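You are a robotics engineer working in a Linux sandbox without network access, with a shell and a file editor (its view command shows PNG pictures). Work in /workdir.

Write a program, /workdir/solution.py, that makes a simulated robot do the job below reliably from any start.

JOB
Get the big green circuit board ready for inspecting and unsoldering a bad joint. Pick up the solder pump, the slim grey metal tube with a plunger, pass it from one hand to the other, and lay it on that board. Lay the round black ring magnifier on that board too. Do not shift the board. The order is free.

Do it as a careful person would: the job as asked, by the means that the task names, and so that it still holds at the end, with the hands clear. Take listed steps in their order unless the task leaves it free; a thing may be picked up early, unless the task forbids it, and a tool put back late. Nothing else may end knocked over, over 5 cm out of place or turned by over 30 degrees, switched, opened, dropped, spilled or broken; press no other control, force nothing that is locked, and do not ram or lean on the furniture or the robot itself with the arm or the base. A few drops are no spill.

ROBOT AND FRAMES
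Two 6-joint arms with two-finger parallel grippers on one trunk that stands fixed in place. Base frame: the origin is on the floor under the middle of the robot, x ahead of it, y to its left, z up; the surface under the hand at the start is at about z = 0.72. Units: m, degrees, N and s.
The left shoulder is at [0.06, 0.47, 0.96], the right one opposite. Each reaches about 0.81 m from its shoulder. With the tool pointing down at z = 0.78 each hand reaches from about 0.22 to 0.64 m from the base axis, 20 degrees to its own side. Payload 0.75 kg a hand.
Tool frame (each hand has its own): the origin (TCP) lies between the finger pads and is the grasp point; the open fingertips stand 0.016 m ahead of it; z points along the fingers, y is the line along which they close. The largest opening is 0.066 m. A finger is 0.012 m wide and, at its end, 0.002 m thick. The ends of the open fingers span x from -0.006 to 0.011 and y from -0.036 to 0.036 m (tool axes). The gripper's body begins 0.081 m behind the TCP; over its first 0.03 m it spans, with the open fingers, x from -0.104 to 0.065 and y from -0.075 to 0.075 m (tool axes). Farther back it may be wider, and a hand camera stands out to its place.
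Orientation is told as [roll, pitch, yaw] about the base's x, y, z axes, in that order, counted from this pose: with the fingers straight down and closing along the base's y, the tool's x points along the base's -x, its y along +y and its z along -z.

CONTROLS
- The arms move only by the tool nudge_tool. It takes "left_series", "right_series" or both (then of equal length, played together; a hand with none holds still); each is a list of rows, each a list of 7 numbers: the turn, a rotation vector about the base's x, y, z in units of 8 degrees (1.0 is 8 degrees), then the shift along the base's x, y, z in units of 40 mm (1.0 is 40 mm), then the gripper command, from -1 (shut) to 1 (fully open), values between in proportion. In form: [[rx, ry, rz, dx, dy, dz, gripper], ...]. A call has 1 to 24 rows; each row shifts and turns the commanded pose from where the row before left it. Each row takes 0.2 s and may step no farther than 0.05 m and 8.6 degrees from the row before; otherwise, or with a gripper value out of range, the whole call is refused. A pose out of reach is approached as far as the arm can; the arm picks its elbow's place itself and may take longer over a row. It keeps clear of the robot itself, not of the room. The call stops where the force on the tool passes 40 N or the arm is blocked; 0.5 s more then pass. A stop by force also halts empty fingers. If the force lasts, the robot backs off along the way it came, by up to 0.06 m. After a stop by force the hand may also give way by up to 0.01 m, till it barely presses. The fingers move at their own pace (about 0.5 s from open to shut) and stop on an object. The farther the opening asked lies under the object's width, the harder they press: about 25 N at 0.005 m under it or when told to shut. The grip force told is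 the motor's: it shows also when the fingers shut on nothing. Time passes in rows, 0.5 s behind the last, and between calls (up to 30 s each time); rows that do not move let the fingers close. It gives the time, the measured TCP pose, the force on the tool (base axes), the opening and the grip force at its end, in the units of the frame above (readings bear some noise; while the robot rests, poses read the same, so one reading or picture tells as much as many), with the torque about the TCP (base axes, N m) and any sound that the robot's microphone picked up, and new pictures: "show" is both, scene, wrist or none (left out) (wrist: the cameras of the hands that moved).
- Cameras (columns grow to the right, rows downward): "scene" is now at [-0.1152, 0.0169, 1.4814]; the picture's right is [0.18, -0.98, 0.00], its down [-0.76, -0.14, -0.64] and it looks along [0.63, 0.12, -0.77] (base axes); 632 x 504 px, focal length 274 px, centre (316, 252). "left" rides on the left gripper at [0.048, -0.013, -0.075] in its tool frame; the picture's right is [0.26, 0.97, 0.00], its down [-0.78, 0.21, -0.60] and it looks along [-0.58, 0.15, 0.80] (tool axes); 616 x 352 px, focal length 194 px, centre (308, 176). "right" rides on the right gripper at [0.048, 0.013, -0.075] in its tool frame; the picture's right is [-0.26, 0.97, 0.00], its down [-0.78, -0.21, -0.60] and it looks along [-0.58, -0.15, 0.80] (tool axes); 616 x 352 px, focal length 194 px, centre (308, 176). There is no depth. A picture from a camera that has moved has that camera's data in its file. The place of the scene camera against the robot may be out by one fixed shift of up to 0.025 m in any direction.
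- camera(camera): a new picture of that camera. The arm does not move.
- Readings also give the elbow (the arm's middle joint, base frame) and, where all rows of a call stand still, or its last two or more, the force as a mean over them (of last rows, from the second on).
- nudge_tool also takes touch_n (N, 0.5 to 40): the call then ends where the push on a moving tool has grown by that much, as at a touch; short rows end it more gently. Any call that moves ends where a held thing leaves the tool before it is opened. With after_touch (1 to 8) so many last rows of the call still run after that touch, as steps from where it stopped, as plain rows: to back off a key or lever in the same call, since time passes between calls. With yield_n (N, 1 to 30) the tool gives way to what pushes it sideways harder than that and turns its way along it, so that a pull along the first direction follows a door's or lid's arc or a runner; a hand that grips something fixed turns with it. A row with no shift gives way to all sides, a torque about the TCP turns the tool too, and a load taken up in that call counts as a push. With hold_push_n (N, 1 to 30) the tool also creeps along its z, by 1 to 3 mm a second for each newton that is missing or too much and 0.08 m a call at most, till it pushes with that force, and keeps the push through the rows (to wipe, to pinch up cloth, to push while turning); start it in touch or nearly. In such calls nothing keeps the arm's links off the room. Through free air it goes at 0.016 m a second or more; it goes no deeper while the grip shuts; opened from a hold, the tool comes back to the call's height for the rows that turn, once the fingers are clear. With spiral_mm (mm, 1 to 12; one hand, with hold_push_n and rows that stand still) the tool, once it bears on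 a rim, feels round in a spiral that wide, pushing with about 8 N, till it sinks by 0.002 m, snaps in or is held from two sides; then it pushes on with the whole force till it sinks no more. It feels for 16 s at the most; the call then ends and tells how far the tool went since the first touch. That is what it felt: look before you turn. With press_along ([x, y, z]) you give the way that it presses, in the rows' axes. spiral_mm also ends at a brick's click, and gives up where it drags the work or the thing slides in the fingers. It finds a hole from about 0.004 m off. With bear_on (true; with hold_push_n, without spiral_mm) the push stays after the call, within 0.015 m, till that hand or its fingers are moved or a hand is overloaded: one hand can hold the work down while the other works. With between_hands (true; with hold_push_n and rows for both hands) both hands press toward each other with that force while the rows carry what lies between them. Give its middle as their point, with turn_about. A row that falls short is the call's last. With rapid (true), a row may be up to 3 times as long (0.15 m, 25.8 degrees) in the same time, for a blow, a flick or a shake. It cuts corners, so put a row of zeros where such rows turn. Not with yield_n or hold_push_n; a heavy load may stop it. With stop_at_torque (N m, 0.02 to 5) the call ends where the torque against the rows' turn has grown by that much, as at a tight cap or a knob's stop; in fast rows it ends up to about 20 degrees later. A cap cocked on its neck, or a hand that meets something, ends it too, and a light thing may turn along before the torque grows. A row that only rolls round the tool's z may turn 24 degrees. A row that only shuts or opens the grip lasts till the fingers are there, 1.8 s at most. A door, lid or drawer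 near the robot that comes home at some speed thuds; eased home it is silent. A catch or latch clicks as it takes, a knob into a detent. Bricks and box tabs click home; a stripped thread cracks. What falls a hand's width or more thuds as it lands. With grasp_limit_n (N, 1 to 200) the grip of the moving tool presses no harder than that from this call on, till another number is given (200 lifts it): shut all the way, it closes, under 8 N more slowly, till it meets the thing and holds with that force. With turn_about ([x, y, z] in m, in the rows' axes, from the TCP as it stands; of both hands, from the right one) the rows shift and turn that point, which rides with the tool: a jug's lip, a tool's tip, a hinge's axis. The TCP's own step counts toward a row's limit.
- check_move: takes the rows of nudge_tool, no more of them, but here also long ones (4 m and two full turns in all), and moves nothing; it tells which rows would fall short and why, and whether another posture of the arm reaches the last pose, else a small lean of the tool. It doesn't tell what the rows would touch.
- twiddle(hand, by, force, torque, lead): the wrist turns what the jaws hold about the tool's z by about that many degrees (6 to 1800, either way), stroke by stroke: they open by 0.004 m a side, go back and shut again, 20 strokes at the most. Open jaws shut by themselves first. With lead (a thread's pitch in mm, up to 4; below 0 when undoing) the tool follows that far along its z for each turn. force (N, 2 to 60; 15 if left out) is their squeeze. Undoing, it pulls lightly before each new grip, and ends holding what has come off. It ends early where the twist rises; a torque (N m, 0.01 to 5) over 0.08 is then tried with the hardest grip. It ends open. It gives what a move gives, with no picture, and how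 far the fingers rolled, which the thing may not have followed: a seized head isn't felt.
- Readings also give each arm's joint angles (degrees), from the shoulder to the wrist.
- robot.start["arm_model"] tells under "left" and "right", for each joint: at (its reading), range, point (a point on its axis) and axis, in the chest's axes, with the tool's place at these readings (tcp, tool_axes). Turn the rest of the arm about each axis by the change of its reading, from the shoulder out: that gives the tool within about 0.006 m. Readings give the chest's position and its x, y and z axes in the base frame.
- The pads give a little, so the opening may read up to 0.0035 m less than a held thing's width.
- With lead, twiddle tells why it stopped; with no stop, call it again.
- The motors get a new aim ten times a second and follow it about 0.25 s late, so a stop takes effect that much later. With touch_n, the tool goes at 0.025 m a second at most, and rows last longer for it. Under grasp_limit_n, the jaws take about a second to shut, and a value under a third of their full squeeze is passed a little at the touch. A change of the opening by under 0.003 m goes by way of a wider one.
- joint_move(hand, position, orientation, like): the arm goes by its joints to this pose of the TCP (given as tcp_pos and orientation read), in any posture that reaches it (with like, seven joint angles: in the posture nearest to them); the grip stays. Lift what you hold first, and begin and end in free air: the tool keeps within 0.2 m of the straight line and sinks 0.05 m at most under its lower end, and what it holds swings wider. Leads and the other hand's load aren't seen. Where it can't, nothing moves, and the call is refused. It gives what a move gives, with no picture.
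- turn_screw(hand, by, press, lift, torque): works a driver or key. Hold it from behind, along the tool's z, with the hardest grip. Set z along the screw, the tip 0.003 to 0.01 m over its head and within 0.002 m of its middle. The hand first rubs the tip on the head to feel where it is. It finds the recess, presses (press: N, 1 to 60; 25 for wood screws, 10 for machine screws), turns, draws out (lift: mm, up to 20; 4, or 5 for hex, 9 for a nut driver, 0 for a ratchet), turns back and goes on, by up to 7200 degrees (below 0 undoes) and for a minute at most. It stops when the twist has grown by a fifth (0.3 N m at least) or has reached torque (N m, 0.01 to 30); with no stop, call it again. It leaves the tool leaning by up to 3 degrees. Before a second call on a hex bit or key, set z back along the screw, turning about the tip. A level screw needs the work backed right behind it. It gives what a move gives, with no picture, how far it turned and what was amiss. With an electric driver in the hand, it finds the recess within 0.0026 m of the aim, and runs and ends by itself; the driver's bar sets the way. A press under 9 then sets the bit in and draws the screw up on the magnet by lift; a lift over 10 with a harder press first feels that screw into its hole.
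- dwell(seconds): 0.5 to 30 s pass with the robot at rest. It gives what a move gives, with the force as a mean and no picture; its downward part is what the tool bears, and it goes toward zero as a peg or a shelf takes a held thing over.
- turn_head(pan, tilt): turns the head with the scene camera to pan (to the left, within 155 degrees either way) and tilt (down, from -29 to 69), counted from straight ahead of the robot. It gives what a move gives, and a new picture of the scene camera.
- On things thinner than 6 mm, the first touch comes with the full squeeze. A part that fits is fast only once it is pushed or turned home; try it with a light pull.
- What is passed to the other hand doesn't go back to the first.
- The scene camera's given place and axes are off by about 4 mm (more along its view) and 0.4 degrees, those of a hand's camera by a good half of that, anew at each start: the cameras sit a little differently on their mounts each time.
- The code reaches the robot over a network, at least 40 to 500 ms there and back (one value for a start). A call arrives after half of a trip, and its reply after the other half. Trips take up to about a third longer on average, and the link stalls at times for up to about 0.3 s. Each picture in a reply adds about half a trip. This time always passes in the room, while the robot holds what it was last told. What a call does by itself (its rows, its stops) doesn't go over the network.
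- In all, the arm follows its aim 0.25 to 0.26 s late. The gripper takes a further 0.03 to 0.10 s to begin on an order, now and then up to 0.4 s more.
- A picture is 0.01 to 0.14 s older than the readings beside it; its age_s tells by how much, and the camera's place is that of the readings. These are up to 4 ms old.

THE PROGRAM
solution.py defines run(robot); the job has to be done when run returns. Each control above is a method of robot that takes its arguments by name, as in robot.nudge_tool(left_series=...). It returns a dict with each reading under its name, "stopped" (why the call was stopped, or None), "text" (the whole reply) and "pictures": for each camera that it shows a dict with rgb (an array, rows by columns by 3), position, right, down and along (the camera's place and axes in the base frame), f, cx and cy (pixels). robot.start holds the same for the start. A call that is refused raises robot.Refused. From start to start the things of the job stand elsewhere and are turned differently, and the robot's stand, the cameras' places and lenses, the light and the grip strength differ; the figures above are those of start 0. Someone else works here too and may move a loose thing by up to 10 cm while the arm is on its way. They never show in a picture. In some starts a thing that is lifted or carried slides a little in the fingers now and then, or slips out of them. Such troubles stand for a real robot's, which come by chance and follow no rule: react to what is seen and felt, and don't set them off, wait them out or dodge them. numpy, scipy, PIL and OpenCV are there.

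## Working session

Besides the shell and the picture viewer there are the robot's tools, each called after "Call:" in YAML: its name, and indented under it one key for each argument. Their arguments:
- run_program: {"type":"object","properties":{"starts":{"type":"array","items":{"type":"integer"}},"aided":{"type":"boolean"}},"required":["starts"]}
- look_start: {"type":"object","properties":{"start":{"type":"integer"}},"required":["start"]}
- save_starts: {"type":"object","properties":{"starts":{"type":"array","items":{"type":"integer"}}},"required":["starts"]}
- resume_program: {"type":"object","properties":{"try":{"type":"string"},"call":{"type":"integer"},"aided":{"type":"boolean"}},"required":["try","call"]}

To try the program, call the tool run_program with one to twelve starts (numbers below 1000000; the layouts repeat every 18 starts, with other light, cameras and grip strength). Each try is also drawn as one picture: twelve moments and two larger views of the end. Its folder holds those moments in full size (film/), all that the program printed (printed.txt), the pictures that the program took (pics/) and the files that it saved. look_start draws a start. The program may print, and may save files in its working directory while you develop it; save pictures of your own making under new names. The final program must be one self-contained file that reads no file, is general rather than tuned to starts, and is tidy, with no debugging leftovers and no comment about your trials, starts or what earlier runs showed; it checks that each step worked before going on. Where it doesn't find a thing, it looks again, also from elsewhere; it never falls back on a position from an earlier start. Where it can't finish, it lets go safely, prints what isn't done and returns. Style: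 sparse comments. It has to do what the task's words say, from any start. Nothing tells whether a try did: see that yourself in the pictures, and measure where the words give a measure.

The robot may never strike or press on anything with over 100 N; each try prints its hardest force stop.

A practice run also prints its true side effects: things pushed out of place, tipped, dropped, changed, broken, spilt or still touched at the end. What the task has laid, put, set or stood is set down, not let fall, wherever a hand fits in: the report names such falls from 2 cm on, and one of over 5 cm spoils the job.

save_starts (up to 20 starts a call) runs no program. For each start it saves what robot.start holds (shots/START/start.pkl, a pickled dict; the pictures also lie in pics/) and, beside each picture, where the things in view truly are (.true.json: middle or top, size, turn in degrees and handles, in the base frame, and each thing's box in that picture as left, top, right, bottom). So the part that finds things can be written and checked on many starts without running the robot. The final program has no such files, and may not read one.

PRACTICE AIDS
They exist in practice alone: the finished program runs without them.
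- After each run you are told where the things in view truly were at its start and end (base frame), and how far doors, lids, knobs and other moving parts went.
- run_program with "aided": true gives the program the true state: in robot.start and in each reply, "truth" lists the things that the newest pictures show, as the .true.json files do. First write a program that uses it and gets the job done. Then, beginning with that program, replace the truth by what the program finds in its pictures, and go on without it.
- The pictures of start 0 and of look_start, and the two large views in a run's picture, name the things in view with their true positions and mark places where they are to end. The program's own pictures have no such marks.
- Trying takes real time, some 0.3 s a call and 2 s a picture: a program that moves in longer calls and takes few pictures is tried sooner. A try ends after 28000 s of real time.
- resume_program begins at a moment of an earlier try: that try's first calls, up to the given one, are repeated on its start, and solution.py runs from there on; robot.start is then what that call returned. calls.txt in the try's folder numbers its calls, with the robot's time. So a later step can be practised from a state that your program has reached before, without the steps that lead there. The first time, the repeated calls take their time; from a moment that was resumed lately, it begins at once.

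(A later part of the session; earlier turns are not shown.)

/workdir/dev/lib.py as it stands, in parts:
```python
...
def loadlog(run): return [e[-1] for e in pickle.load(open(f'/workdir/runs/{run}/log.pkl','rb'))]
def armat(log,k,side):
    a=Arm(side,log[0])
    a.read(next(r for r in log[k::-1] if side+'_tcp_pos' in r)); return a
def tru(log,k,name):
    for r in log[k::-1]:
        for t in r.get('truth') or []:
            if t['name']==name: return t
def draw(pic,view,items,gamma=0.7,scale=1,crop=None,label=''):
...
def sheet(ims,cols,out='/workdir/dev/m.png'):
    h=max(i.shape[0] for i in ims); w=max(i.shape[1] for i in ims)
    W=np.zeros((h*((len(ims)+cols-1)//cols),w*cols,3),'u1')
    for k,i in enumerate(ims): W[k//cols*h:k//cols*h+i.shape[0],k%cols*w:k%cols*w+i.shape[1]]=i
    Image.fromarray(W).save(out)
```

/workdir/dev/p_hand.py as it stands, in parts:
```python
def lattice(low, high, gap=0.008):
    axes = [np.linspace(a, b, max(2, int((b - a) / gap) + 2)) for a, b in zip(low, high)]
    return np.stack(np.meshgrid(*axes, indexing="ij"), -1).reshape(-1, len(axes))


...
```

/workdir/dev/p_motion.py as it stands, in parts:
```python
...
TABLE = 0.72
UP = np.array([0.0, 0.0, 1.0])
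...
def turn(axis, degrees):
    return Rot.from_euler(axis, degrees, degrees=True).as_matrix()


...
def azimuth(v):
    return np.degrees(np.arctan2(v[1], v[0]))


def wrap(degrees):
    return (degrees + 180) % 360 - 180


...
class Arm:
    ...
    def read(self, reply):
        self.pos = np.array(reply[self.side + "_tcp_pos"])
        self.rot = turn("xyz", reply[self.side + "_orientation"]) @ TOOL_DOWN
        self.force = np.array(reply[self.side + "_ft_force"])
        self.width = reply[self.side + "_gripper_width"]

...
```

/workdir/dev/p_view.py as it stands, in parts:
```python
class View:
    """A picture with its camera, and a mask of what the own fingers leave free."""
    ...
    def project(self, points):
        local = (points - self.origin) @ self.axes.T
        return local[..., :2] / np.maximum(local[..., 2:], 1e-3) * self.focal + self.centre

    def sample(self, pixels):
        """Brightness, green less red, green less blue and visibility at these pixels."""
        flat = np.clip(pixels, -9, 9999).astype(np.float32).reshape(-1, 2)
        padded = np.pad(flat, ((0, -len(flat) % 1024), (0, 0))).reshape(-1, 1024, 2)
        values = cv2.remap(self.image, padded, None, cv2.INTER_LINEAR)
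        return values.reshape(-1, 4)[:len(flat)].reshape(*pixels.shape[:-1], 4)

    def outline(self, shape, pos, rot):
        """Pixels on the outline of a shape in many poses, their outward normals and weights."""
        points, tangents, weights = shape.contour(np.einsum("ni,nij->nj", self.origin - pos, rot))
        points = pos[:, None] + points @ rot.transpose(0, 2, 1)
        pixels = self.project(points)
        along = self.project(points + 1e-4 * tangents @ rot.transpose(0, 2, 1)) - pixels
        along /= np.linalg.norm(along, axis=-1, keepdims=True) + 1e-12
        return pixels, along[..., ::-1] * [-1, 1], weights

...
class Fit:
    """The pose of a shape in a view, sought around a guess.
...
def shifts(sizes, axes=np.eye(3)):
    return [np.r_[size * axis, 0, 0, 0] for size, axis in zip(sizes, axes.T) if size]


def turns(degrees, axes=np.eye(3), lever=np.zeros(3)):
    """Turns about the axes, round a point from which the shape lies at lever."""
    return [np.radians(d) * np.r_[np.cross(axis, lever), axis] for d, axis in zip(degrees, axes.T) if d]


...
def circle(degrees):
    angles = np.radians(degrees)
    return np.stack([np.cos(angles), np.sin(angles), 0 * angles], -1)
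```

Call:
run_program:
  starts: [18,19,20,21,22,23,24,25,26]
  aided: true

```text
start 18: the program ran to its end; ended at 15 s after 5 calls; force stops 0; side effects: none; picture: runs/007_start18/film.png
truly, at the start (base frame, m): solder pump middle [0.512, -0.298, 0.73], turned 157.0 degrees; green circuit board middle [0.553, -0.017, 0.785], turned -106.0 degrees; ring magnifier middle [0.55, 0.215, 0.728], turned -40.0 degrees; blue film capacitor middle [0.54, 0.081, 0.752], turned -49.0 degrees; open parts tub middle [0.57, 0.05, 0.755], turned -90.0 degrees; solder pump plunger middle [0.588, -0.33, 0.73], slid to -0.0 (shut 0.0, open 0.032); black point-three microfarad capacitor middle [0.571, 0.081, 0.732], turned -87.0 degrees; brown four microfarad capacitor middle [0.62, 0.086, 0.755], turned -17.0 degrees; brown five microfarad capacitor middle [0.617, 0.077, 0.734], turned -9.0 degrees; black wire offcut middle [0.673, -0.164, 0.726]
truly, at the end (base frame, m): solder pump middle [0.512, -0.298, 0.73], turned 157.0 degrees; green circuit board middle [0.553, -0.017, 0.785], turned -106.0 degrees; ring magnifier middle [0.55, 0.215, 0.728], turned -40.0 degrees; solder pump button middle [0.548, -0.313, 0.742], slid to -0.0 (shut 0.0, open 0.003); solder pump plunger middle [0.588, -0.33, 0.73], slid to -0.0 (shut 0.0, open 0.032); blue film capacitor middle [0.54, 0.081, 0.752], turned -49.0 degrees; brown four microfarad capacitor middle [0.62, 0.086, 0.755], turned -17.0 degrees; black eight microfarad capacitor middle [0.529, 0.075, 0.733], turned -89.0 degrees; brown five microfarad capacitor middle [0.617, 0.077, 0.734], turned -9.0 degrees; open parts tub middle [0.57, 0.05, 0.755], turned -90.0 degrees; black wire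 offcut middle [0.673, -0.164, 0.726]; red test probe middle [0.68, 0.074, 0.731], turned -74.0 degrees; rusty flat file middle [0.765, -0.344, 0.726], turned 164.0 degrees; red screwdriver middle [0.863, -0.318, 0.736], turned -6.0 degrees; hand coil of solder middle [0.729, -0.181, 0.728], turned -78.0 degrees; long-nose pliers handle middle [0.74, 0.071, 0.732], turned to -0.0 degrees (shut 0.0, open 32.0)
truly, parts that move: solder pump plunger slides from 0 (shut) to 32 (open) mm: -0 at the start, -0 to -0 on the way, -0 at the end; solder pump button slides from 0 (shut) to 3 (open) mm: -0 at the start, -0 to -0 on the way, -0 at the end; long-nose pliers handle turns from 0 (shut) to 32 (open) degrees: -0 at the start, -0 to -0 on the way, -0 at the end

start 19: the program ran to its end; ended at 15 s after 5 calls; force stops 0; side effects: none; picture: runs/007_start19/film.png
truly, at the start (base frame, m): solder pump middle [0.406, -0.175, 0.73], turned 145.0 degrees; green circuit board middle [0.453, -0.067, 0.785], turned -106.0 degrees; ring magnifier middle [0.431, 0.282, 0.728], turned -118.0 degrees; blue film capacitor middle [0.44, 0.031, 0.752], turned -49.0 degrees; black eight microfarad capacitor middle [0.429, 0.025, 0.733], turned -89.0 degrees; brown four microfarad capacitor middle [0.52, 0.036, 0.755], turned -17.0 degrees; black point-three microfarad capacitor middle [0.471, 0.031, 0.732], turned -87.0 degrees; solder pump plunger middle [0.473, -0.221, 0.73], slid to -0.0 (shut 0.0, open 0.032); open parts tub middle [0.47, 0.0, 0.755], turned -90.0 degrees; black one-point-five microfarad capacitor middle [0.451, -0.039, 0.73], turned 1.0 degrees; black wire offcut middle [0.573, -0.214, 0.726]; hand coil of solder middle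 [0.629, -0.231, 0.728], turned -78.0 degrees; long-nose pliers handle middle [0.64, 0.021, 0.732], turned to -0.0 degrees (shut 0.0, open 32.0); long-nose pliers middle [0.654, 0.033, 0.732], turned 92.0 degrees; red test lead middle [0.713, 0.132, 0.74]; black test lead middle [0.716, 0.148, 0.737]
truly, at the end (base frame, m): solder pump middle [0.406, -0.175, 0.73], turned 145.0 degrees; green circuit board middle [0.453, -0.067, 0.785], turned -106.0 degrees; ring magnifier middle [0.431, 0.282, 0.728], turned -118.0 degrees; solder pump button middle [0.437, -0.197, 0.742], slid to -0.0 (shut 0.0, open 0.003); solder pump plunger middle [0.473, -0.221, 0.73], slid to -0.0 (shut 0.0, open 0.032); black wire offcut middle [0.573, -0.214, 0.726]; open parts tub middle [0.47, 0.0, 0.755], turned -90.0 degrees; hand coil of solder middle [0.629, -0.231, 0.728], turned -78.0 degrees; blue film capacitor middle [0.44, 0.031, 0.752], turned -49.0 degrees; brown five microfarad capacitor middle [0.517, 0.027, 0.734], turned -9.0 degrees; brown four microfarad capacitor middle [0.52, 0.036, 0.755], turned -17.0 degrees; black test probe middle [0.727, 0.209, 0.731], turned -10.0 degrees; solder wire spool middle [0.76, 0.248, 0.738], turned -80.0 degrees; red screwdriver middle [0.763, -0.368, 0.736], turned -6.0 degrees; long-nose pliers handle middle [0.64, 0.021, 0.732], turned to -0.0 degrees (shut 0.0, open 32.0); black test lead middle [0.716, 0.148, 0.737]
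truly, parts that move: solder pump plunger slides from 0 (shut) to 32 (open) mm: -0 at the start, -0 to -0 on the way, -0 at the end; long-nose pliers handle turns from 0 (shut) to 32 (open) degrees: -0 at the start, -0 to -0 on the way, -0 at the end; solder pump button slides from 0 (shut) to 3 (open) mm: -0 at the start, -0 to -0 on the way, -0 at the end

start 20: the program ran to its end; ended at 15 s after 5 calls; force stops 0; side effects: none; picture: runs/007_start20/film.png
truly, at the start (base frame, m): solder pump middle [0.551, -0.238, 0.73], turned -76.0 degrees; green circuit board middle [0.503, -0.017, 0.785], turned -106.0 degrees; ring magnifier middle [0.409, 0.306, 0.728], turned -143.0 degrees; blue film capacitor middle [0.49, 0.081, 0.752], turned -49.0 degrees; black eight microfarad capacitor middle [0.479, 0.075, 0.733], turned -89.0 degrees; open parts tub middle [0.52, 0.05, 0.755], turned -90.0 degrees; black point-three microfarad capacitor middle [0.521, 0.081, 0.732], turned -87.0 degrees; brown four microfarad capacitor middle [0.57, 0.086, 0.755], turned -17.0 degrees; solder pump button middle [0.542, -0.201, 0.742], slid to -0.0 (shut 0.0, open 0.003); brown five microfarad capacitor middle [0.567, 0.077, 0.734], turned -9.0 degrees; solder pump plunger middle [0.531, -0.159, 0.73], slid to -0.0 (shut 0.0, open 0.032); black wire offcut middle [0.623, -0.164, 0.726]; long-nose pliers handle middle [0.69, 0.071, 0.732], turned to -0.0 degrees (shut 0.0, open 32.0); hand coil of solder middle [0.679, -0.181, 0.728], turned -78.0 degrees; long-nose pliers middle [0.704, 0.083, 0.732], turned 92.0 degrees
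truly, at the end (base frame, m): solder pump middle [0.551, -0.238, 0.73], turned -76.0 degrees; green circuit board middle [0.503, -0.017, 0.785], turned -106.0 degrees; ring magnifier middle [0.409, 0.306, 0.728], turned -143.0 degrees; solder pump button middle [0.542, -0.201, 0.742], slid to -0.0 (shut 0.0, open 0.003); solder pump plunger middle [0.531, -0.159, 0.73], slid to -0.0 (shut 0.0, open 0.032); black wire offcut middle [0.623, -0.164, 0.726]; hand coil of solder middle [0.679, -0.181, 0.728], turned -78.0 degrees; red screwdriver middle [0.813, -0.318, 0.736], turned -6.0 degrees; rusty flat file middle [0.715, -0.344, 0.726], turned 164.0 degrees; open parts tub middle [0.52, 0.05, 0.755], turned -90.0 degrees; brown four microfarad capacitor middle [0.57, 0.086, 0.755], turned -17.0 degrees; green tub lid middle [0.834, -0.194, 0.729], turned -88.0 degrees; red test probe middle [0.63, 0.074, 0.731], turned -74.0 degrees; long-nose pliers handle middle [0.69, 0.071, 0.732], turned to -0.0 degrees (shut 0.0, open 32.0); long-nose pliers middle [0.704, 0.083, 0.732], turned 92.0 degrees; black test probe middle [0.776, 0.259, 0.731], turned -10.0 degrees
truly, parts that move: solder pump button slides from 0 (shut) to 3 (open) mm: -0 at the start, -0 to -0 on the way, -0 at the end; solder pump plunger slides from 0 (shut) to 32 (open) mm: -0 at the start, -0 to -0 on the way, -0 at the end; long-nose pliers handle turns from 0 (shut) to 32 (open) degrees: -0 at the start, -0 to -0 on the way, -0 at the end; crocodile clip jaw turns from 0 (shut) to 24 (open) degrees: -0 at the start, -0 to -0 on the way, -0 at the end; wire strippers handle turns from 0 (shut) to 32 (open) degrees: -0 at the start, -0 to -0 on the way, -0 at the end

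start 21: the program ran to its end; ended at 14 s after 5 calls; force stops 0; side effects: pump was dragged, not carried; picture: runs/007_start21/film.png
truly, at the start (base frame, m): solder pump middle [0.457, -0.361, 0.73], turned 112.0 degrees; green circuit board middle [0.503, -0.067, 0.785], turned -106.0 degrees; ring magnifier middle [0.385, 0.158, 0.728], turned -149.0 degrees; solder pump button middle [0.472, -0.396, 0.742], slid to -0.0 (shut 0.0, open 0.003); solder pump plunger middle [0.488, -0.436, 0.73], slid to -0.0 (shut 0.0, open 0.032); blue film capacitor middle [0.49, 0.031, 0.752], turned -49.0 degrees; black eight microfarad capacitor middle [0.479, 0.025, 0.733], turned -89.0 degrees; open parts tub middle [0.52, 0.0, 0.755], turned -90.0 degrees; black point-three microfarad capacitor middle [0.521, 0.031, 0.732], turned -87.0 degrees; brown four microfarad capacitor middle [0.57, 0.036, 0.755], turned -17.0 degrees; black wire offcut middle [0.623, -0.214, 0.726]; brown five microfarad capacitor middle [0.567, 0.027, 0.734], turned -9.0 degrees; hand coil of solder middle [0.679, -0.231, 0.728], turned -78.0 degrees; red screwdriver middle [0.813, -0.368, 0.736], turned -6.0 degrees; rusty flat file middle [0.715, -0.394, 0.726], turned 164.0 degrees; terminal strip middle [0.777, -0.381, 0.73], turned -85.0 degrees
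truly, at the end (base frame, m): solder pump middle [0.455, -0.363, 0.73], turned 114.0 degrees; green circuit board middle [0.503, -0.067, 0.785], turned -106.0 degrees; ring magnifier middle [0.385, 0.158, 0.728], turned -149.0 degrees; solder pump button middle [0.47, -0.398, 0.742], slid to -0.0 (shut 0.0, open 0.003); solder pump plunger middle [0.488, -0.438, 0.73], slid to -0.0 (shut 0.0, open 0.032); blue film capacitor middle [0.49, 0.031, 0.752], turned -49.0 degrees; open parts tub middle [0.52, 0.0, 0.755], turned -90.0 degrees; brown four microfarad capacitor middle [0.57, 0.036, 0.755], turned -17.0 degrees; black wire offcut middle [0.623, -0.214, 0.726]; brown five microfarad capacitor middle [0.567, 0.027, 0.734], turned -9.0 degrees; rusty flat file middle [0.715, -0.394, 0.726], turned 164.0 degrees; black one-point-five microfarad capacitor middle [0.501, -0.039, 0.73], turned 1.0 degrees; red screwdriver middle [0.813, -0.368, 0.736], turned -6.0 degrees; black one microfarad capacitor middle [0.569, -0.014, 0.752], turned -7.0 degrees; black two microfarad capacitor middle [0.573, -0.017, 0.733], turned -4.0 degrees; red test probe middle [0.63, 0.024, 0.731], turned -74.0 degrees
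truly, parts that move: solder pump button slides from 0 (shut) to 3 (open) mm: -0 at the start, -0 to -0 on the way, -0 at the end; solder pump plunger slides from 0 (shut) to 32 (open) mm: -0 at the start, -0 to -0 on the way, -0 at the end

start 22: the program ran to its end; ended at 13 s after 4 calls; force stops 0; side effects: none; picture: runs/007_start22/film.png
truly, at the start (base frame, m): solder pump middle [0.51, -0.215, 0.73], turned -112.0 degrees; green circuit board middle [0.503, -0.067, 0.785], turned -106.0 degrees; ring magnifier middle [0.548, 0.157, 0.728], turned -5.0 degrees; blue film capacitor middle [0.49, 0.031, 0.752], turned -49.0 degrees; open parts tub middle [0.52, 0.0, 0.755], turned -90.0 degrees; solder pump plunger middle [0.542, -0.139, 0.73], slid to -0.0 (shut 0.0, open 0.032); brown four microfarad capacitor middle [0.57, 0.036, 0.755], turned -17.0 degrees; brown five microfarad capacitor middle [0.567, 0.027, 0.734], turned -9.0 degrees; black wire offcut middle [0.623, -0.214, 0.726]; hand coil of solder middle [0.679, -0.231, 0.728], turned -78.0 degrees; long-nose pliers handle middle [0.69, 0.021, 0.732], turned to -0.0 degrees (shut 0.0, open 32.0); long-nose pliers middle [0.704, 0.033, 0.732], turned 92.0 degrees; red screwdriver middle [0.813, -0.368, 0.736], turned -6.0 degrees; rusty flat file middle [0.715, -0.394, 0.726], turned 164.0 degrees; red test lead middle [0.763, 0.132, 0.74]
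truly, at the end (base frame, m): solder pump middle [0.51, -0.215, 0.73], turned -112.0 degrees; green circuit board middle [0.503, -0.067, 0.785], turned -106.0 degrees; ring magnifier middle [0.548, 0.157, 0.728], turned -5.0 degrees; solder pump button middle [0.525, -0.179, 0.742], slid to -0.0 (shut 0.0, open 0.003); solder pump plunger middle [0.542, -0.139, 0.73], slid to -0.0 (shut 0.0, open 0.032); brown four microfarad capacitor middle [0.57, 0.036, 0.755], turned -17.0 degrees; black wire offcut middle [0.623, -0.214, 0.726]; blue film capacitor middle [0.49, 0.031, 0.752], turned -49.0 degrees; black point-three microfarad capacitor middle [0.521, 0.031, 0.732], turned -87.0 degrees; brown five microfarad capacitor middle [0.567, 0.027, 0.734], turned -9.0 degrees; black eight microfarad capacitor middle [0.479, 0.025, 0.733], turned -89.0 degrees; red test probe middle [0.63, 0.024, 0.731], turned -74.0 degrees; open parts tub middle [0.52, 0.0, 0.755], turned -90.0 degrees; black one-point-five microfarad capacitor middle [0.501, -0.039, 0.73], turned 1.0 degrees; hand coil of solder middle [0.679, -0.231, 0.728], turned -78.0 degrees; long-nose pliers handle middle [0.69, 0.021, 0.732], turned to -0.0 degrees (shut 0.0, open 32.0)
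truly, parts that move: solder pump plunger slides from 0 (shut) to 32 (open) mm: -0 at the start, -0 to -0 on the way, -0 at the end; long-nose pliers handle turns from 0 (shut) to 32 (open) degrees: -0 at the start, -0 to -0 on the way, -0 at the end; solder pump button slides from 0 (shut) to 3 (open) mm: -0 at the start, -0 to -0 on the way, -0 at the end

start 23: the program ran to its end; ended at 21 s after 6 calls; force stops 0; side effects: pump was dragged, not carried; picture: runs/007_start23/film.png
truly, at the start (base frame, m): solder pump middle [0.423, -0.365, 0.73], turned 32.0 degrees; green circuit board middle [0.503, -0.067, 0.785], turned -106.0 degrees; ring magnifier middle [0.399, 0.165, 0.728], turned 69.0 degrees; solder pump button middle [0.39, -0.386, 0.742], slid to -0.0 (shut 0.0, open 0.003); solder pump plunger middle [0.354, -0.409, 0.73], slid to -0.0 (shut 0.0, open 0.032); black wire offcut middle [0.623, -0.214, 0.726]; blue film capacitor middle [0.49, 0.031, 0.752], turned -49.0 degrees; hand coil of solder middle [0.679, -0.231, 0.728], turned -78.0 degrees; red screwdriver middle [0.813, -0.368, 0.736], turned -6.0 degrees; rusty flat file middle [0.715, -0.394, 0.726], turned 164.0 degrees; open parts tub middle [0.52, 0.0, 0.755], turned -90.0 degrees; black point-three microfarad capacitor middle [0.521, 0.031, 0.732], turned -87.0 degrees; brown four microfarad capacitor middle [0.57, 0.036, 0.755], turned -17.0 degrees; brown five microfarad capacitor middle [0.567, 0.027, 0.734], turned -9.0 degrees; terminal strip middle [0.777, -0.381, 0.73], turned -85.0 degrees; wire strippers middle [0.796, -0.459, 0.732], turned -62.0 degrees
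truly, at the end (base frame, m): solder pump middle [0.382, -0.326, 0.73], turned 65.0 degrees; green circuit board middle [0.503, -0.067, 0.785], turned -106.0 degrees; ring magnifier middle [0.399, 0.165, 0.728], turned 69.0 degrees; solder pump button middle [0.365, -0.361, 0.742], slid to -0.0 (shut 0.0, open 0.003); solder pump plunger middle [0.347, -0.4, 0.73], slid to -0.0 (shut 0.0, open 0.032); blue film capacitor middle [0.49, 0.031, 0.752], turned -49.0 degrees; open parts tub middle [0.52, 0.0, 0.755], turned -90.0 degrees; brown four microfarad capacitor middle [0.57, 0.036, 0.755], turned -17.0 degrees; black one-point-five microfarad capacitor middle [0.501, -0.039, 0.73], turned 1.0 degrees; black one microfarad capacitor middle [0.569, -0.014, 0.752], turned -7.0 degrees; black two microfarad capacitor middle [0.573, -0.017, 0.733], turned -4.0 degrees; red test probe middle [0.63, 0.024, 0.731], turned -74.0 degrees; rusty flat file middle [0.715, -0.394, 0.726], turned 164.0 degrees; red screwdriver middle [0.813, -0.368, 0.736], turned -6.0 degrees; long-nose pliers handle middle [0.69, 0.021, 0.732], turned to -0.0 degrees (shut 0.0, open 32.0); long-nose pliers middle [0.704, 0.033, 0.732], turned 92.0 degrees
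truly, parts that move: solder pump button slides from 0 (shut) to 3 (open) mm: -0 at the start, -0 to -0 on the way, -0 at the end; solder pump plunger slides from 0 (shut) to 32 (open) mm: -0 at the start, -0 to -0 on the way, -0 at the end; long-nose pliers handle turns from 0 (shut) to 32 (open) degrees: -0 at the start, -0 to -0 on the way, -0 at the end

start 24: the program ran to its end; ended at 13 s after 5 calls; force stops 0; side effects: none; picture: runs/007_start24/film.png
truly, at the start (base frame, m): solder pump middle [0.41, -0.261, 0.73], turned 168.0 degrees; green circuit board middle [0.453, -0.117, 0.785], turned -106.0 degrees; ring magnifier middle [0.474, 0.143, 0.728], turned -173.0 degrees; blue film capacitor middle [0.44, -0.019, 0.752], turned -49.0 degrees; black eight microfarad capacitor middle [0.429, -0.025, 0.733], turned -89.0 degrees; solder pump button middle [0.448, -0.269, 0.742], slid to -0.0 (shut 0.0, open 0.003); open parts tub middle [0.47, -0.05, 0.755], turned -90.0 degrees; brown four microfarad capacitor middle [0.52, -0.014, 0.755], turned -17.0 degrees; brown five microfarad capacitor middle [0.517, -0.023, 0.734], turned -9.0 degrees; solder pump plunger middle [0.49, -0.278, 0.73], slid to -0.0 (shut 0.0, open 0.032); black wire offcut middle [0.573, -0.264, 0.726]; hand coil of solder middle [0.629, -0.281, 0.728], turned -78.0 degrees; long-nose pliers handle middle [0.64, -0.029, 0.732], turned to -0.0 degrees (shut 0.0, open 32.0); long-nose pliers middle [0.654, -0.017, 0.732], turned 92.0 degrees; red test lead middle [0.713, 0.082, 0.74]; black test lead middle [0.716, 0.098, 0.737]
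truly, at the end (base frame, m): solder pump middle [0.41, -0.261, 0.73], turned 168.0 degrees; green circuit board middle [0.453, -0.117, 0.785], turned -106.0 degrees; ring magnifier middle [0.474, 0.143, 0.728], turned -173.0 degrees; solder pump button middle [0.448, -0.269, 0.742], slid to -0.0 (shut 0.0, open 0.003); solder pump plunger middle [0.49, -0.278, 0.73], slid to -0.0 (shut 0.0, open 0.032); brown four microfarad capacitor middle [0.52, -0.014, 0.755], turned -17.0 degrees; blue film capacitor middle [0.44, -0.019, 0.752], turned -49.0 degrees; black wire offcut middle [0.573, -0.264, 0.726]; brown five microfarad capacitor middle [0.517, -0.023, 0.734], turned -9.0 degrees; open parts tub middle [0.47, -0.05, 0.755], turned -90.0 degrees; red test probe middle [0.58, -0.026, 0.731], turned -74.0 degrees; hand coil of solder middle [0.629, -0.281, 0.728], turned -78.0 degrees; black two microfarad capacitor middle [0.523, -0.067, 0.733], turned -4.0 degrees; long-nose pliers handle middle [0.64, -0.029, 0.732], turned to -0.0 degrees (shut 0.0, open 32.0); black test probe middle [0.726, 0.159, 0.731], turned -10.0 degrees; black test lead middle [0.716, 0.098, 0.737]
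truly, parts that move: solder pump button slides from 0 (shut) to 3 (open) mm: -0 at the start, -0 to -0 on the way, -0 at the end; solder pump plunger slides from 0 (shut) to 32 (open) mm: -0 at the start, -0 to -0 on the way, -0 at the end; long-nose pliers handle turns from 0 (shut) to 32 (open) degrees: -0 at the start, -0 to -0 on the way, -0 at the end

start 25: the program ran to its end; ended at 21 s after 6 calls; force stops 0; side effects: none; picture: runs/007_start25/film.png
truly, at the start (base frame, m): solder pump middle [0.489, -0.446, 0.73], turned -13.0 degrees; green circuit board middle [0.453, -0.117, 0.785], turned -106.0 degrees; ring magnifier middle [0.342, 0.231, 0.728], turned -118.0 degrees; blue film capacitor middle [0.44, -0.019, 0.752], turned -49.0 degrees; black eight microfarad capacitor middle [0.429, -0.025, 0.733], turned -89.0 degrees; open parts tub middle [0.47, -0.05, 0.755], turned -90.0 degrees; black point-three microfarad capacitor middle [0.471, -0.019, 0.732], turned -87.0 degrees; brown four microfarad capacitor middle [0.52, -0.014, 0.755], turned -17.0 degrees; solder pump plunger middle [0.41, -0.429, 0.73], slid to -0.0 (shut 0.0, open 0.032); brown five microfarad capacitor middle [0.517, -0.023, 0.734], turned -9.0 degrees; black wire offcut middle [0.573, -0.264, 0.726]; red screwdriver middle [0.763, -0.418, 0.736], turned -6.0 degrees; rusty flat file middle [0.665, -0.444, 0.726], turned 164.0 degrees; long-nose pliers handle middle [0.64, -0.029, 0.732], turned to -0.0 degrees (shut 0.0, open 32.0); long-nose pliers middle [0.654, -0.017, 0.732], turned 92.0 degrees; terminal strip middle [0.727, -0.431, 0.73], turned -85.0 degrees
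truly, at the end (base frame, m): solder pump middle [0.489, -0.446, 0.73], turned -13.0 degrees; green circuit board middle [0.453, -0.117, 0.785], turned -106.0 degrees; ring magnifier middle [0.342, 0.231, 0.728], turned -118.0 degrees; solder pump button middle [0.452, -0.438, 0.742], slid to -0.0 (shut 0.0, open 0.003); solder pump plunger middle [0.41, -0.429, 0.73], slid to -0.0 (shut 0.0, open 0.032); rusty flat file middle [0.665, -0.444, 0.726], turned 164.0 degrees; black wire offcut middle [0.573, -0.264, 0.726]; red screwdriver middle [0.763, -0.418, 0.736], turned -6.0 degrees; terminal strip middle [0.727, -0.431, 0.73], turned -85.0 degrees; blue film capacitor middle [0.44, -0.019, 0.752], turned -49.0 degrees; wire strippers middle [0.746, -0.509, 0.732], turned -62.0 degrees; brown four microfarad capacitor middle [0.52, -0.014, 0.755], turned -17.0 degrees; wire strippers handle middle [0.764, -0.491, 0.733], turned to -0.0 degrees (shut 0.0, open 32.0); open parts tub middle [0.47, -0.05, 0.755], turned -90.0 degrees; brown five microfarad capacitor middle [0.517, -0.023, 0.734], turned -9.0 degrees; red test probe middle [0.58, -0.026, 0.731], turned -74.0 degrees
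truly, parts that move: solder pump plunger slides from 0 (shut) to 32 (open) mm: -0 at the start, -0 to -0 on the way, -0 at the end; long-nose pliers handle turns from 0 (shut) to 32 (open) degrees: -0 at the start, -0 to -0 on the way, -0 at the end; solder pump button slides from 0 (shut) to 3 (open) mm: -0 at the start, -0 to -0 on the way, -0 at the end; wire strippers handle turns from 0 (shut) to 32 (open) degrees: -0 at the start, -0 to -0 on the way, -0 at the end

start 26: the program ran to its end; ended at 14 s after 5 calls; force stops 0; side effects: none; picture: runs/007_start26/film.png
truly, at the start (base frame, m): solder pump middle [0.603, -0.379, 0.73], turned -89.0 degrees; green circuit board middle [0.553, -0.017, 0.785], turned -106.0 degrees; ring magnifier middle [0.502, 0.401, 0.728], turned -41.0 degrees; open parts tub middle [0.57, 0.05, 0.755], turned -90.0 degrees; blue film capacitor middle [0.54, 0.081, 0.752], turned -49.0 degrees; solder pump plunger middle [0.602, -0.297, 0.73], slid to -0.0 (shut 0.0, open 0.032); black point-three microfarad capacitor middle [0.571, 0.081, 0.732], turned -87.0 degrees; black wire offcut middle [0.673, -0.164, 0.726]; brown four microfarad capacitor middle [0.62, 0.086, 0.755], turned -17.0 degrees; brown five microfarad capacitor middle [0.617, 0.077, 0.734], turned -9.0 degrees; hand coil of solder middle [0.729, -0.181, 0.728], turned -78.0 degrees
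truly, at the end (base frame, m): solder pump middle [0.603, -0.379, 0.73], turned -89.0 degrees; green circuit board middle [0.553, -0.017, 0.785], turned -106.0 degrees; ring magnifier middle [0.502, 0.401, 0.728], turned -41.0 degrees; solder pump button middle [0.603, -0.341, 0.742], slid to -0.0 (shut 0.0, open 0.003); solder pump plunger middle [0.602, -0.297, 0.73], slid to -0.0 (shut 0.0, open 0.032); rusty flat file middle [0.765, -0.344, 0.726], turned 164.0 degrees; red screwdriver middle [0.863, -0.318, 0.736], turned -6.0 degrees; black wire offcut middle [0.673, -0.164, 0.726]; hand coil of solder middle [0.729, -0.181, 0.728], turned -78.0 degrees; terminal strip middle [0.827, -0.331, 0.73], turned -85.0 degrees; grey wire offcut middle [0.816, -0.451, 0.725]; wire strippers middle [0.846, -0.409, 0.732], turned -62.0 degrees; wire strippers handle middle [0.864, -0.391, 0.733], turned to -0.0 degrees (shut 0.0, open 32.0); forty-seven ohm resistor middle [0.7, 0.593, 0.725], turned -82.0 degrees; crocodile clip jaw middle [0.882, -0.305, 0.727], turned to -0.0 degrees (shut 0.0, open 24.0); crocodile clip middle [0.889, -0.312, 0.727], turned 174.0 degrees
truly, parts that move: solder pump plunger slides from 0 (shut) to 32 (open) mm: -0 at the start, -0 to -0 on the way, -0 at the end; solder pump button slides from 0 (shut) to 3 (open) mm: -0 at the start, -0 to -0 on the way, -0 at the end; wire strippers handle turns from 0 (shut) to 32 (open) degrees: -0 at the start, -0 to -0 on the way, -0 at the end; crocodile clip jaw turns from 0 (shut) to 24 (open) degrees: -0 at the start, -0 to -0 on the way, -0 at the end
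```

```bash
cd /workdir/dev
cat > p_things.py <<'E'


class Pump:
    """Origin on the axis of the barrel, x towards the plunger."""
    NAME = "solder pump"
    HEIGHT, WIDTH = 0.01, 0.02
    YAWS = np.arange(0, 360, 15)
    # From where to where, radius at both ends (mm), points and their weight.
    PARTS = [(-53.5, -42, 2.2, 3.5, 3, 0.7), (-41.5, -29, 5.3, 10, 3, 1), (-29, 53.5, 10, 10, 12, 1),
             (56, 85, 2.5, 2.5, 4, 0.6)]
    ALONG, RADIUS, FLARE, WEIGHT = np.array([
        [(a + (b - a) * t) / 1000, (r + (s - r) * t) / 1000, (s - r) / (b - a), weight]
        for a, b, r, s, count, weight in PARTS for t in (np.arange(count) + 0.5) / count]).T
    BULK = np.vstack([np.roll(r * circle(np.arange(0, 360, 30)), 1, 1) + [x, 0, 0] for x, r in (
        (-0.0535, 0.003), (-0.04, 0.006), *((x, 0.01) for x in np.linspace(-0.029, 0.0535, 8)), (0.07, 0.003),
        (0.093, 0.0065))])

    @classmethod
    def contour(cls, eye):
        axis = np.array([1.0, 0, 0])
        away = np.linalg.norm(eye[:, 1:], axis=1)[:, None, None] + 1e-9
        facing = (eye * [0, 1, 1])[:, None] / away
        beside = np.cross(axis, facing)
        along, radius, flare = cls.ALONG[:, None], cls.RADIUS[:, None], cls.FLARE[:, None]
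        cos = np.clip((radius + flare * (eye[:, None, :1] - along)) / away, -0.95, 0.95)
        points, tangents = [], []
        for side in (1, -1):
            out = cos * facing + side * np.sqrt(1 - cos**2) * beside
            points.append(along * axis + radius * out)
            tangents.append(-side * (axis + flare * out))
        toward = np.where(eye[:, None, :1] > 0.0535, -1, 1)
        arc = circle(np.array([-55, -30, 30, 55]))
        points.append(0.0535 * axis + 0.01 * (toward * arc[:, :1] * facing + arc[:, 1:2] * beside))
        tangents.append(arc[:, :1] * beside - toward * arc[:, 1:2] * facing)
        weights = np.r_[cls.WEIGHT, cls.WEIGHT, np.full(4, 0.8)]
        return np.hstack(points), np.hstack(tangents), np.tile(weights, (len(eye), 1))

    @staticmethod
    def contrast(inner, outer):
        change = inner - outer
        step = np.maximum(change[..., 0], -0.4 * change[..., 0]) + np.abs(change[..., 1:]).sum(-1)
        return step / (0.1 * (inner + outer)[..., 0] + 8)

    @classmethod
    def likeness(cls, view, pos, rot):
        colour = view.colours(np.linspace(-0.036, 0.045, 8)[:, None] * [1, 0, 0], pos, rot)
        light, green, yellow, seen = np.moveaxis(colour, -1, 0)
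        pale = (light > 60) & (green > -0.08 * light) & (green < 0.2 * light) & (np.abs(yellow) < 0.33 * light)
        return ((pale * seen).sum(-1) + 0.5) / (seen.sum(-1) + 0.5)


class Ring:
    """Origin in the middle of the ring, z up, x between the two lugs."""
    NAME = "ring magnifier"
    HEIGHT, WIDTH = 0.008, 0.049
    YAWS = [0]
    LUGS = np.array([-55, 55])
    RIM = circle(np.arange(0, 360, 15))
    BULK = np.vstack([0.0247 * RIM - [0, 0, 0.008], 0.0232 * RIM + [0, 0, 0.008]])

    @classmethod
    def contour(cls, eye):
        onward = np.cross(UP, cls.RIM)
        points = np.vstack([cls.BULK, 0.017 * cls.RIM + [0, 0, 0.008]])
        near = eye @ cls.RIM.T > 0.0247
        weights = np.hstack([near, np.where(near, 0.4, 1), np.full(near.shape, 0.7)])
        return points, np.vstack([onward, onward, -onward]), weights

    @staticmethod
    def contrast(inner, outer):
        change = np.abs(inner - outer)
        return (change[..., 0] + 2 * change[..., 1] + 0.5 * change[..., 2]) / (0.07 * (inner + outer)[..., 0] + 5)

    @classmethod
    def likeness(cls, view, pos, rot):
        colour = view.colours(0.02 * cls.RIM[::3] + [0, 0, 0.008], pos, rot)
        light, green, yellow, seen = np.moveaxis(colour, -1, 0)
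        grey = (np.abs(green) < 0.1 * light + 4) & (np.abs(yellow) < 0.2 * light + 5) & (light < 190)
        return ((grey * seen).sum(-1) + 0.5) / (seen.sum(-1) + 0.5)
E
python - <<'E'
s=open('p_view.py').read()
s=s.replace('''    def outline(self, shape, pos, rot):''','''    def colours(self, points, pos, rot):
        return self.sample(self.project(pos[:, None] + points @ rot.transpose(0, 2, 1)))

    def outline(self, shape, pos, rot):''')
open('p_view.py','w').write(s)
E
cat > t.py <<'E'
from lib import *
ims=[]
for i in range(18,27):
    log=loadlog(f'007_start{i}')
    for side,shape in (('right',Pump),('left',Ring)):
        ks=[k for k in range(3,len(log)) if side in log[k].get('pictures',{})]
        for k in (ks[0],ks[-1]):
            a=armat(log,k,side); pic=log[k]['pictures'][side]; v=View(pic,a); t=tru(log,k,shape.NAME); c=np.array(t['centre'])
            f=Fit(v,shape,c,turn('z',t['yaw']+180),shifts([.01,.01,.004])+turns([3,3,3],lever=c-a.pos)+turns([0,0,8 if shape is Pump else 0]))
            d=np.linalg.norm(c-v.origin); sc=d/0.1*(0.8 if shape is Pump else 1.5)
            ims.append(draw(pic,v,[(shape,f.pos,f.rot,(255,0,0))],scale=sc,crop=(f.pos+0.015*f.rot[:,0]*(shape is Pump),240),label='%d %.2f %.2f l%.2f %s'%(i,f.score,f.seen,shape.likeness(v,f.pos[None],f.rot[None])[0],np.round((f.pos-c)*1000).astype(int))))
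sheet(ims,8)
E
python t.py
```

```text
(no output)
```

View /workdir/dev/m.png

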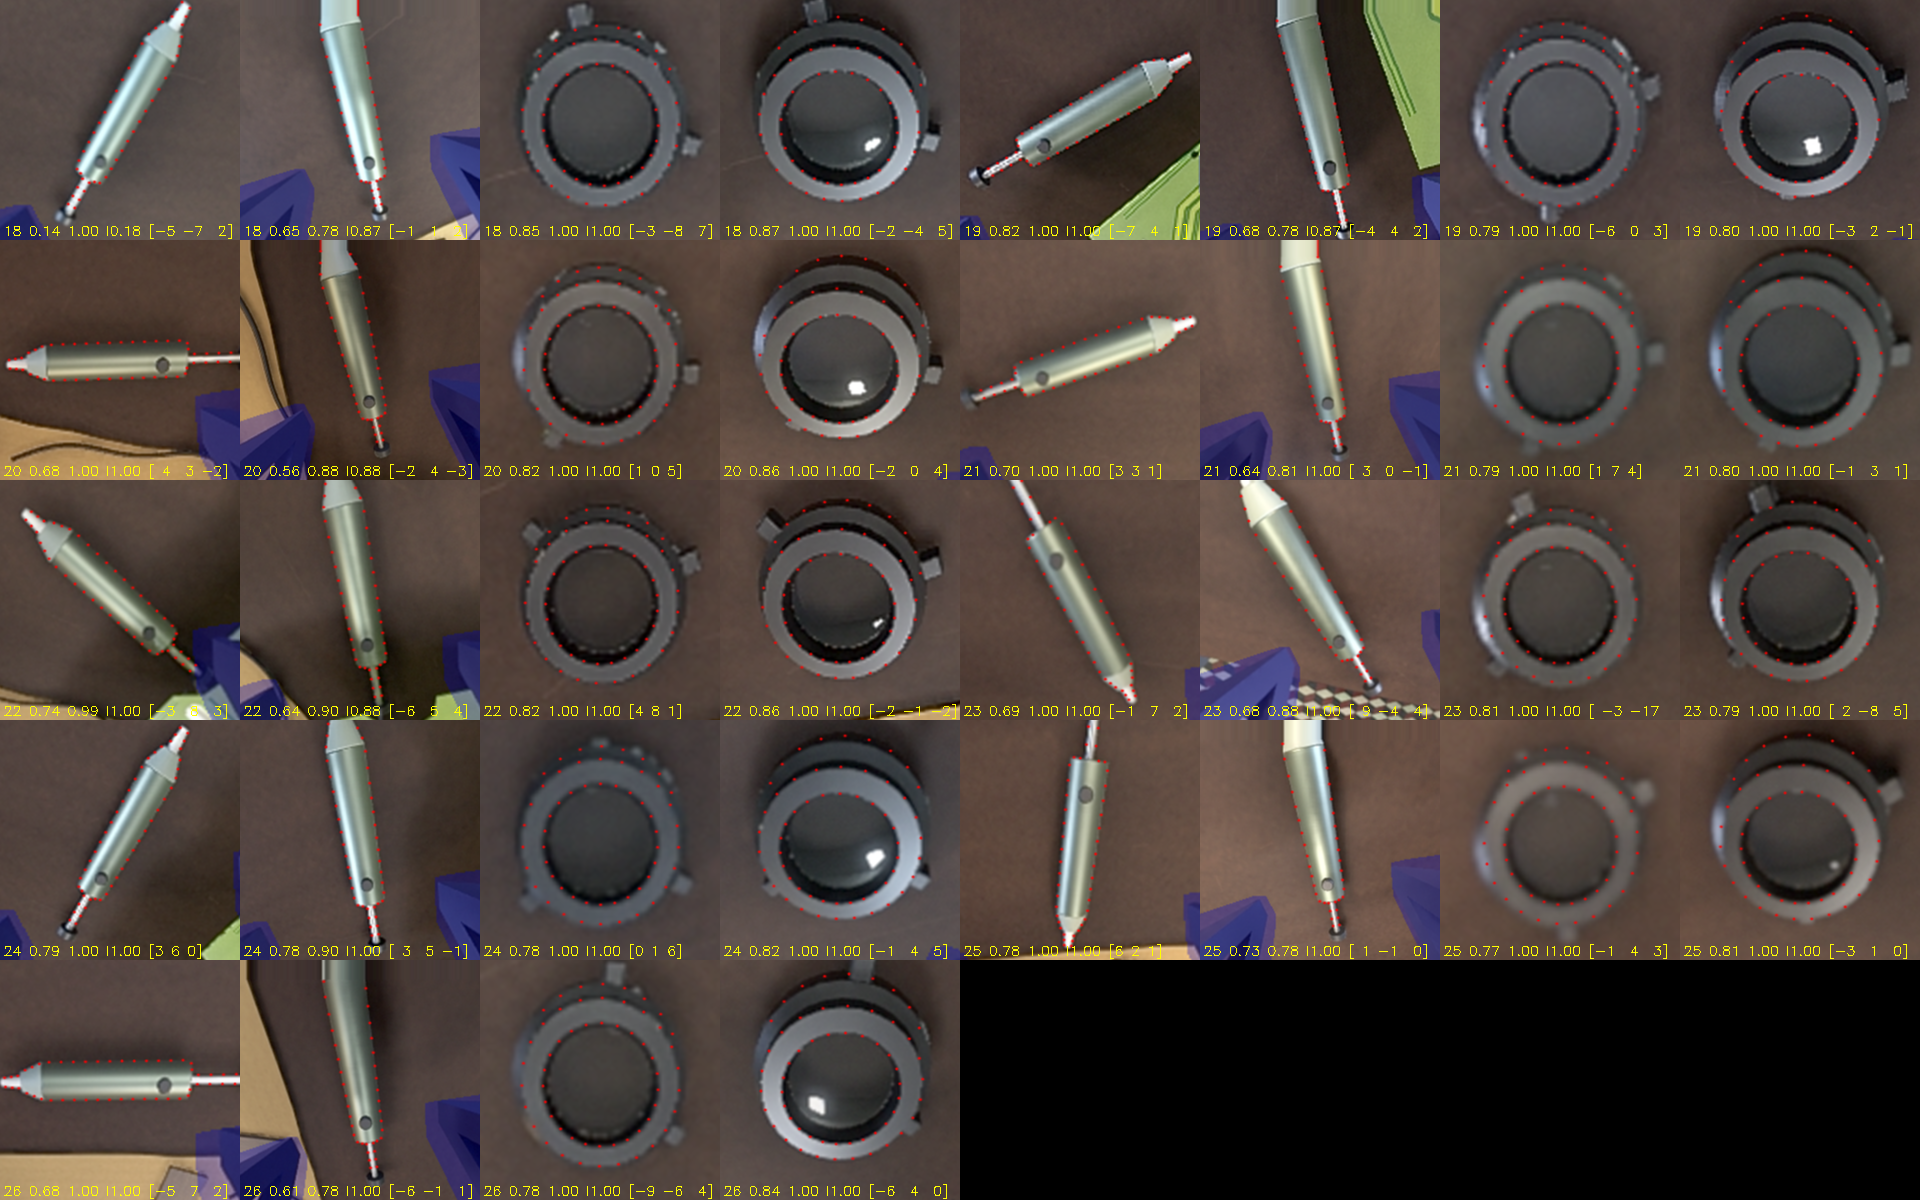

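```bash
cd /workdir/dev; python - <<'E'
s=open('p_things.py').read()
s=s.replace("pale = (light > 60) & (green > -0.08 * light) & (green < 0.2 * light) & (np.abs(yellow) < 0.33 * light)","pale = (light > 50) & (green > -0.09 * light) & (green < 0.33 * light) & (np.abs(yellow) < 0.38 * light)")
open('p_things.py','w').write(s)
E
cat > p_find.py <<'E'


def scan(view, shape, places, spacing, count):
    """The poses of a shape lying at these places that suit the view best, well apart from each other."""
    gap = np.clip(0.7 * spacing * view.focal / np.median(np.linalg.norm(places - view.origin, axis=1)), 1.2, 5)
    rated = []
    for yaw in shape.YAWS:
        rot = np.tile(turn("z", yaw), (len(places), 1, 1))
        fair = np.flatnonzero(shape.likeness(view, places, rot) > 0.7)
        for part in np.array_split(fair, len(fair) // 2000 + 1) if len(fair) else []:
            score, seen = view.score(shape, places[part], rot[part], gap)
            rated.append(np.c_[score * (seen > 0.35), places[part], np.full(len(part), yaw)])
    rated = np.vstack(rated) if rated else np.zeros((0, 5))
    best = []
    while len(best) < count and len(rated):
        top = rated[rated[:, 0].argmax()]
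        best.append((top[1:4], turn("z", top[4])))
        rated = rated[np.linalg.norm(rated[:, 1:4] - top[1:4], axis=1) > 0.04]
    return best
E
cat > t.py <<'E'
from lib import *
ims=[]
for run in [f'007_start{i}' for i in range(18,27)]+['006_start5','006_start11','006_start17']:
    log=loadlog(run); v=View(log[2]['pictures']['scene'])
    for shape,sp in ((Pump,0.007),(Ring,0.004)):
        t0=time.time()
        places=lattice([0.22,-0.62,TABLE+shape.HEIGHT],[0.75,0.62,TABLE+shape.HEIGHT],sp)[::2]
        c=np.array(tru(log,2,shape.NAME)['centre']); yaw=tru(log,2,shape.NAME)['yaw']+180
        out=[]
        for pos,rot in scan(v,shape,places,sp,5):
            f=Fit(v,shape,pos,rot,shifts([.004,.004,.003])+turns([0,0,8 if shape is Pump else 0]),search=False)
            out.append('%.2f%s'%(f.score,'*%.0f'%wrap(azimuth(f.rot[:,0])-yaw) if np.linalg.norm(f.pos-c)<0.05 else '(%.2f,%.2f)'%tuple(f.pos[:2])))
        print(run,shape.NAME[:4],*out,'t%.1f'%(time.time()-t0))
    ims.append(cv2.resize(log[2]['pictures']['scene']['rgb'][190:370,130:500],None,fx=1.7,fy=1.7,interpolation=cv2.INTER_CUBIC))
sheet(ims,3)
E
python t.py
```

```text
007_start18 sold 0.74(0.54,-0.62) 0.71(0.49,-0.62) 0.78*-1 0.66(0.32,-0.15) 0.64(0.25,0.17) t1.3
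007_start18 ring 0.84*-140 0.37(0.31,0.42) 0.64(0.52,-0.58) 0.66(0.30,-0.39) 0.62(0.46,-0.61) t0.2
007_start19 sold 0.76*1 0.63(0.66,-0.60) 0.58(0.40,-0.62) 0.58(0.58,0.03) 0.63(0.26,-0.03) t0.9
007_start19 ring 0.75*-62 0.75(0.70,0.60) 0.59(0.27,-0.56) 0.72(0.42,-0.58) 0.68(0.62,0.60) t0.2
007_start20 sold 0.75(0.46,-0.62) 0.70*5 0.67(0.24,-0.45) 0.69(0.30,-0.57) 0.66(0.24,-0.49) t0.6
007_start20 ring 0.79(0.75,0.60) 0.57(0.70,0.59) 0.76*-37 0.64(0.43,-0.62) 0.76(0.22,0.32) t0.1
007_start21 sold 0.77*-1 0.58(0.42,-0.62) 0.51(0.47,-0.61) 0.67(0.26,-0.56) 0.59(0.29,-0.19) t0.7
007_start21 ring 0.81*-31 0.70(0.29,-0.37) 0.77(0.29,-0.58) 0.58(0.28,0.39) 0.75(0.27,0.49) t0.1
007_start22 sold 0.69*2 0.67(0.47,-0.62) 0.67(0.32,-0.59) 0.65(0.26,-0.57) 0.47(0.26,0.54) t0.6
007_start22 ring 0.77*-175 0.61(0.27,0.53) 0.69(0.29,0.38) 0.68(0.26,-0.27) 0.71(0.44,-0.59) t0.1
007_start23 sold 0.71*3 0.61(0.46,-0.62) 0.69(0.30,-0.58) 0.66(0.25,-0.46) 0.18(0.62,0.03) t0.4
007_start23 ring 0.80*111 0.73(0.43,-0.57) 0.70(0.26,0.59) 0.48(0.71,0.56) 0.62(0.28,-0.51) t0.1
007_start24 sold 0.76*180 0.56(0.58,-0.04) 0.38(0.25,0.08) 0.54(0.46,-0.00) 0.54(0.25,0.03) t0.5
007_start24 ring 0.84*-7 0.81(0.55,0.62) 0.80(0.50,0.60) 0.77(0.60,0.60) 0.75(0.45,0.62) t0.1
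007_start25 sold 0.73*2 0.69*179 0.58(0.23,-0.53) 0.64(0.23,-0.58) 0.57(0.46,0.00) t0.3
007_start25 ring 0.83(0.70,0.60) 0.78*-62 0.71(0.34,0.62) 0.66(0.60,0.62) 0.68(0.24,0.61) t0.1
007_start26 sold 0.62(0.49,-0.61) 0.69*-5 0.65(0.44,-0.61) 0.62(0.33,0.58) 0.65(0.44,-0.54) t0.6
007_start26 ring 0.78*-139 0.66(0.29,0.56) 0.62(0.52,-0.59) 0.73(0.30,-0.39) 0.67(0.30,0.41) t0.1
006_start5 sold 0.73*2 0.71(0.47,-0.61) 0.71(0.31,-0.59) 0.69(0.42,-0.61) 0.67(0.28,0.01) t0.5
006_start5 ring 0.85(0.30,-0.36) 0.80*111 0.72(0.29,-0.52) 0.60(0.27,0.53) 0.68(0.29,0.38) t0.1
006_start11 sold 0.72*-2 0.68(0.46,-0.62) 0.66(0.28,-0.19) 0.65(0.41,-0.62) 0.64(0.28,-0.24) t0.5
006_start11 ring 0.75*-178 0.71(0.28,-0.37) 0.69(0.29,-0.58) 0.63(0.26,0.53) 0.37(0.72,0.54) t0.1
006_start17 sold 0.78*0 0.69(0.44,-0.60) 0.70(0.40,-0.35) 0.60(0.27,-0.19) 0.54(0.26,0.06) t0.4
006_start17 ring 0.79(0.70,0.55) 0.75*-136 0.58(0.75,0.55) 0.75(0.26,-0.56) 0.70(0.41,-0.58) t0.1
```

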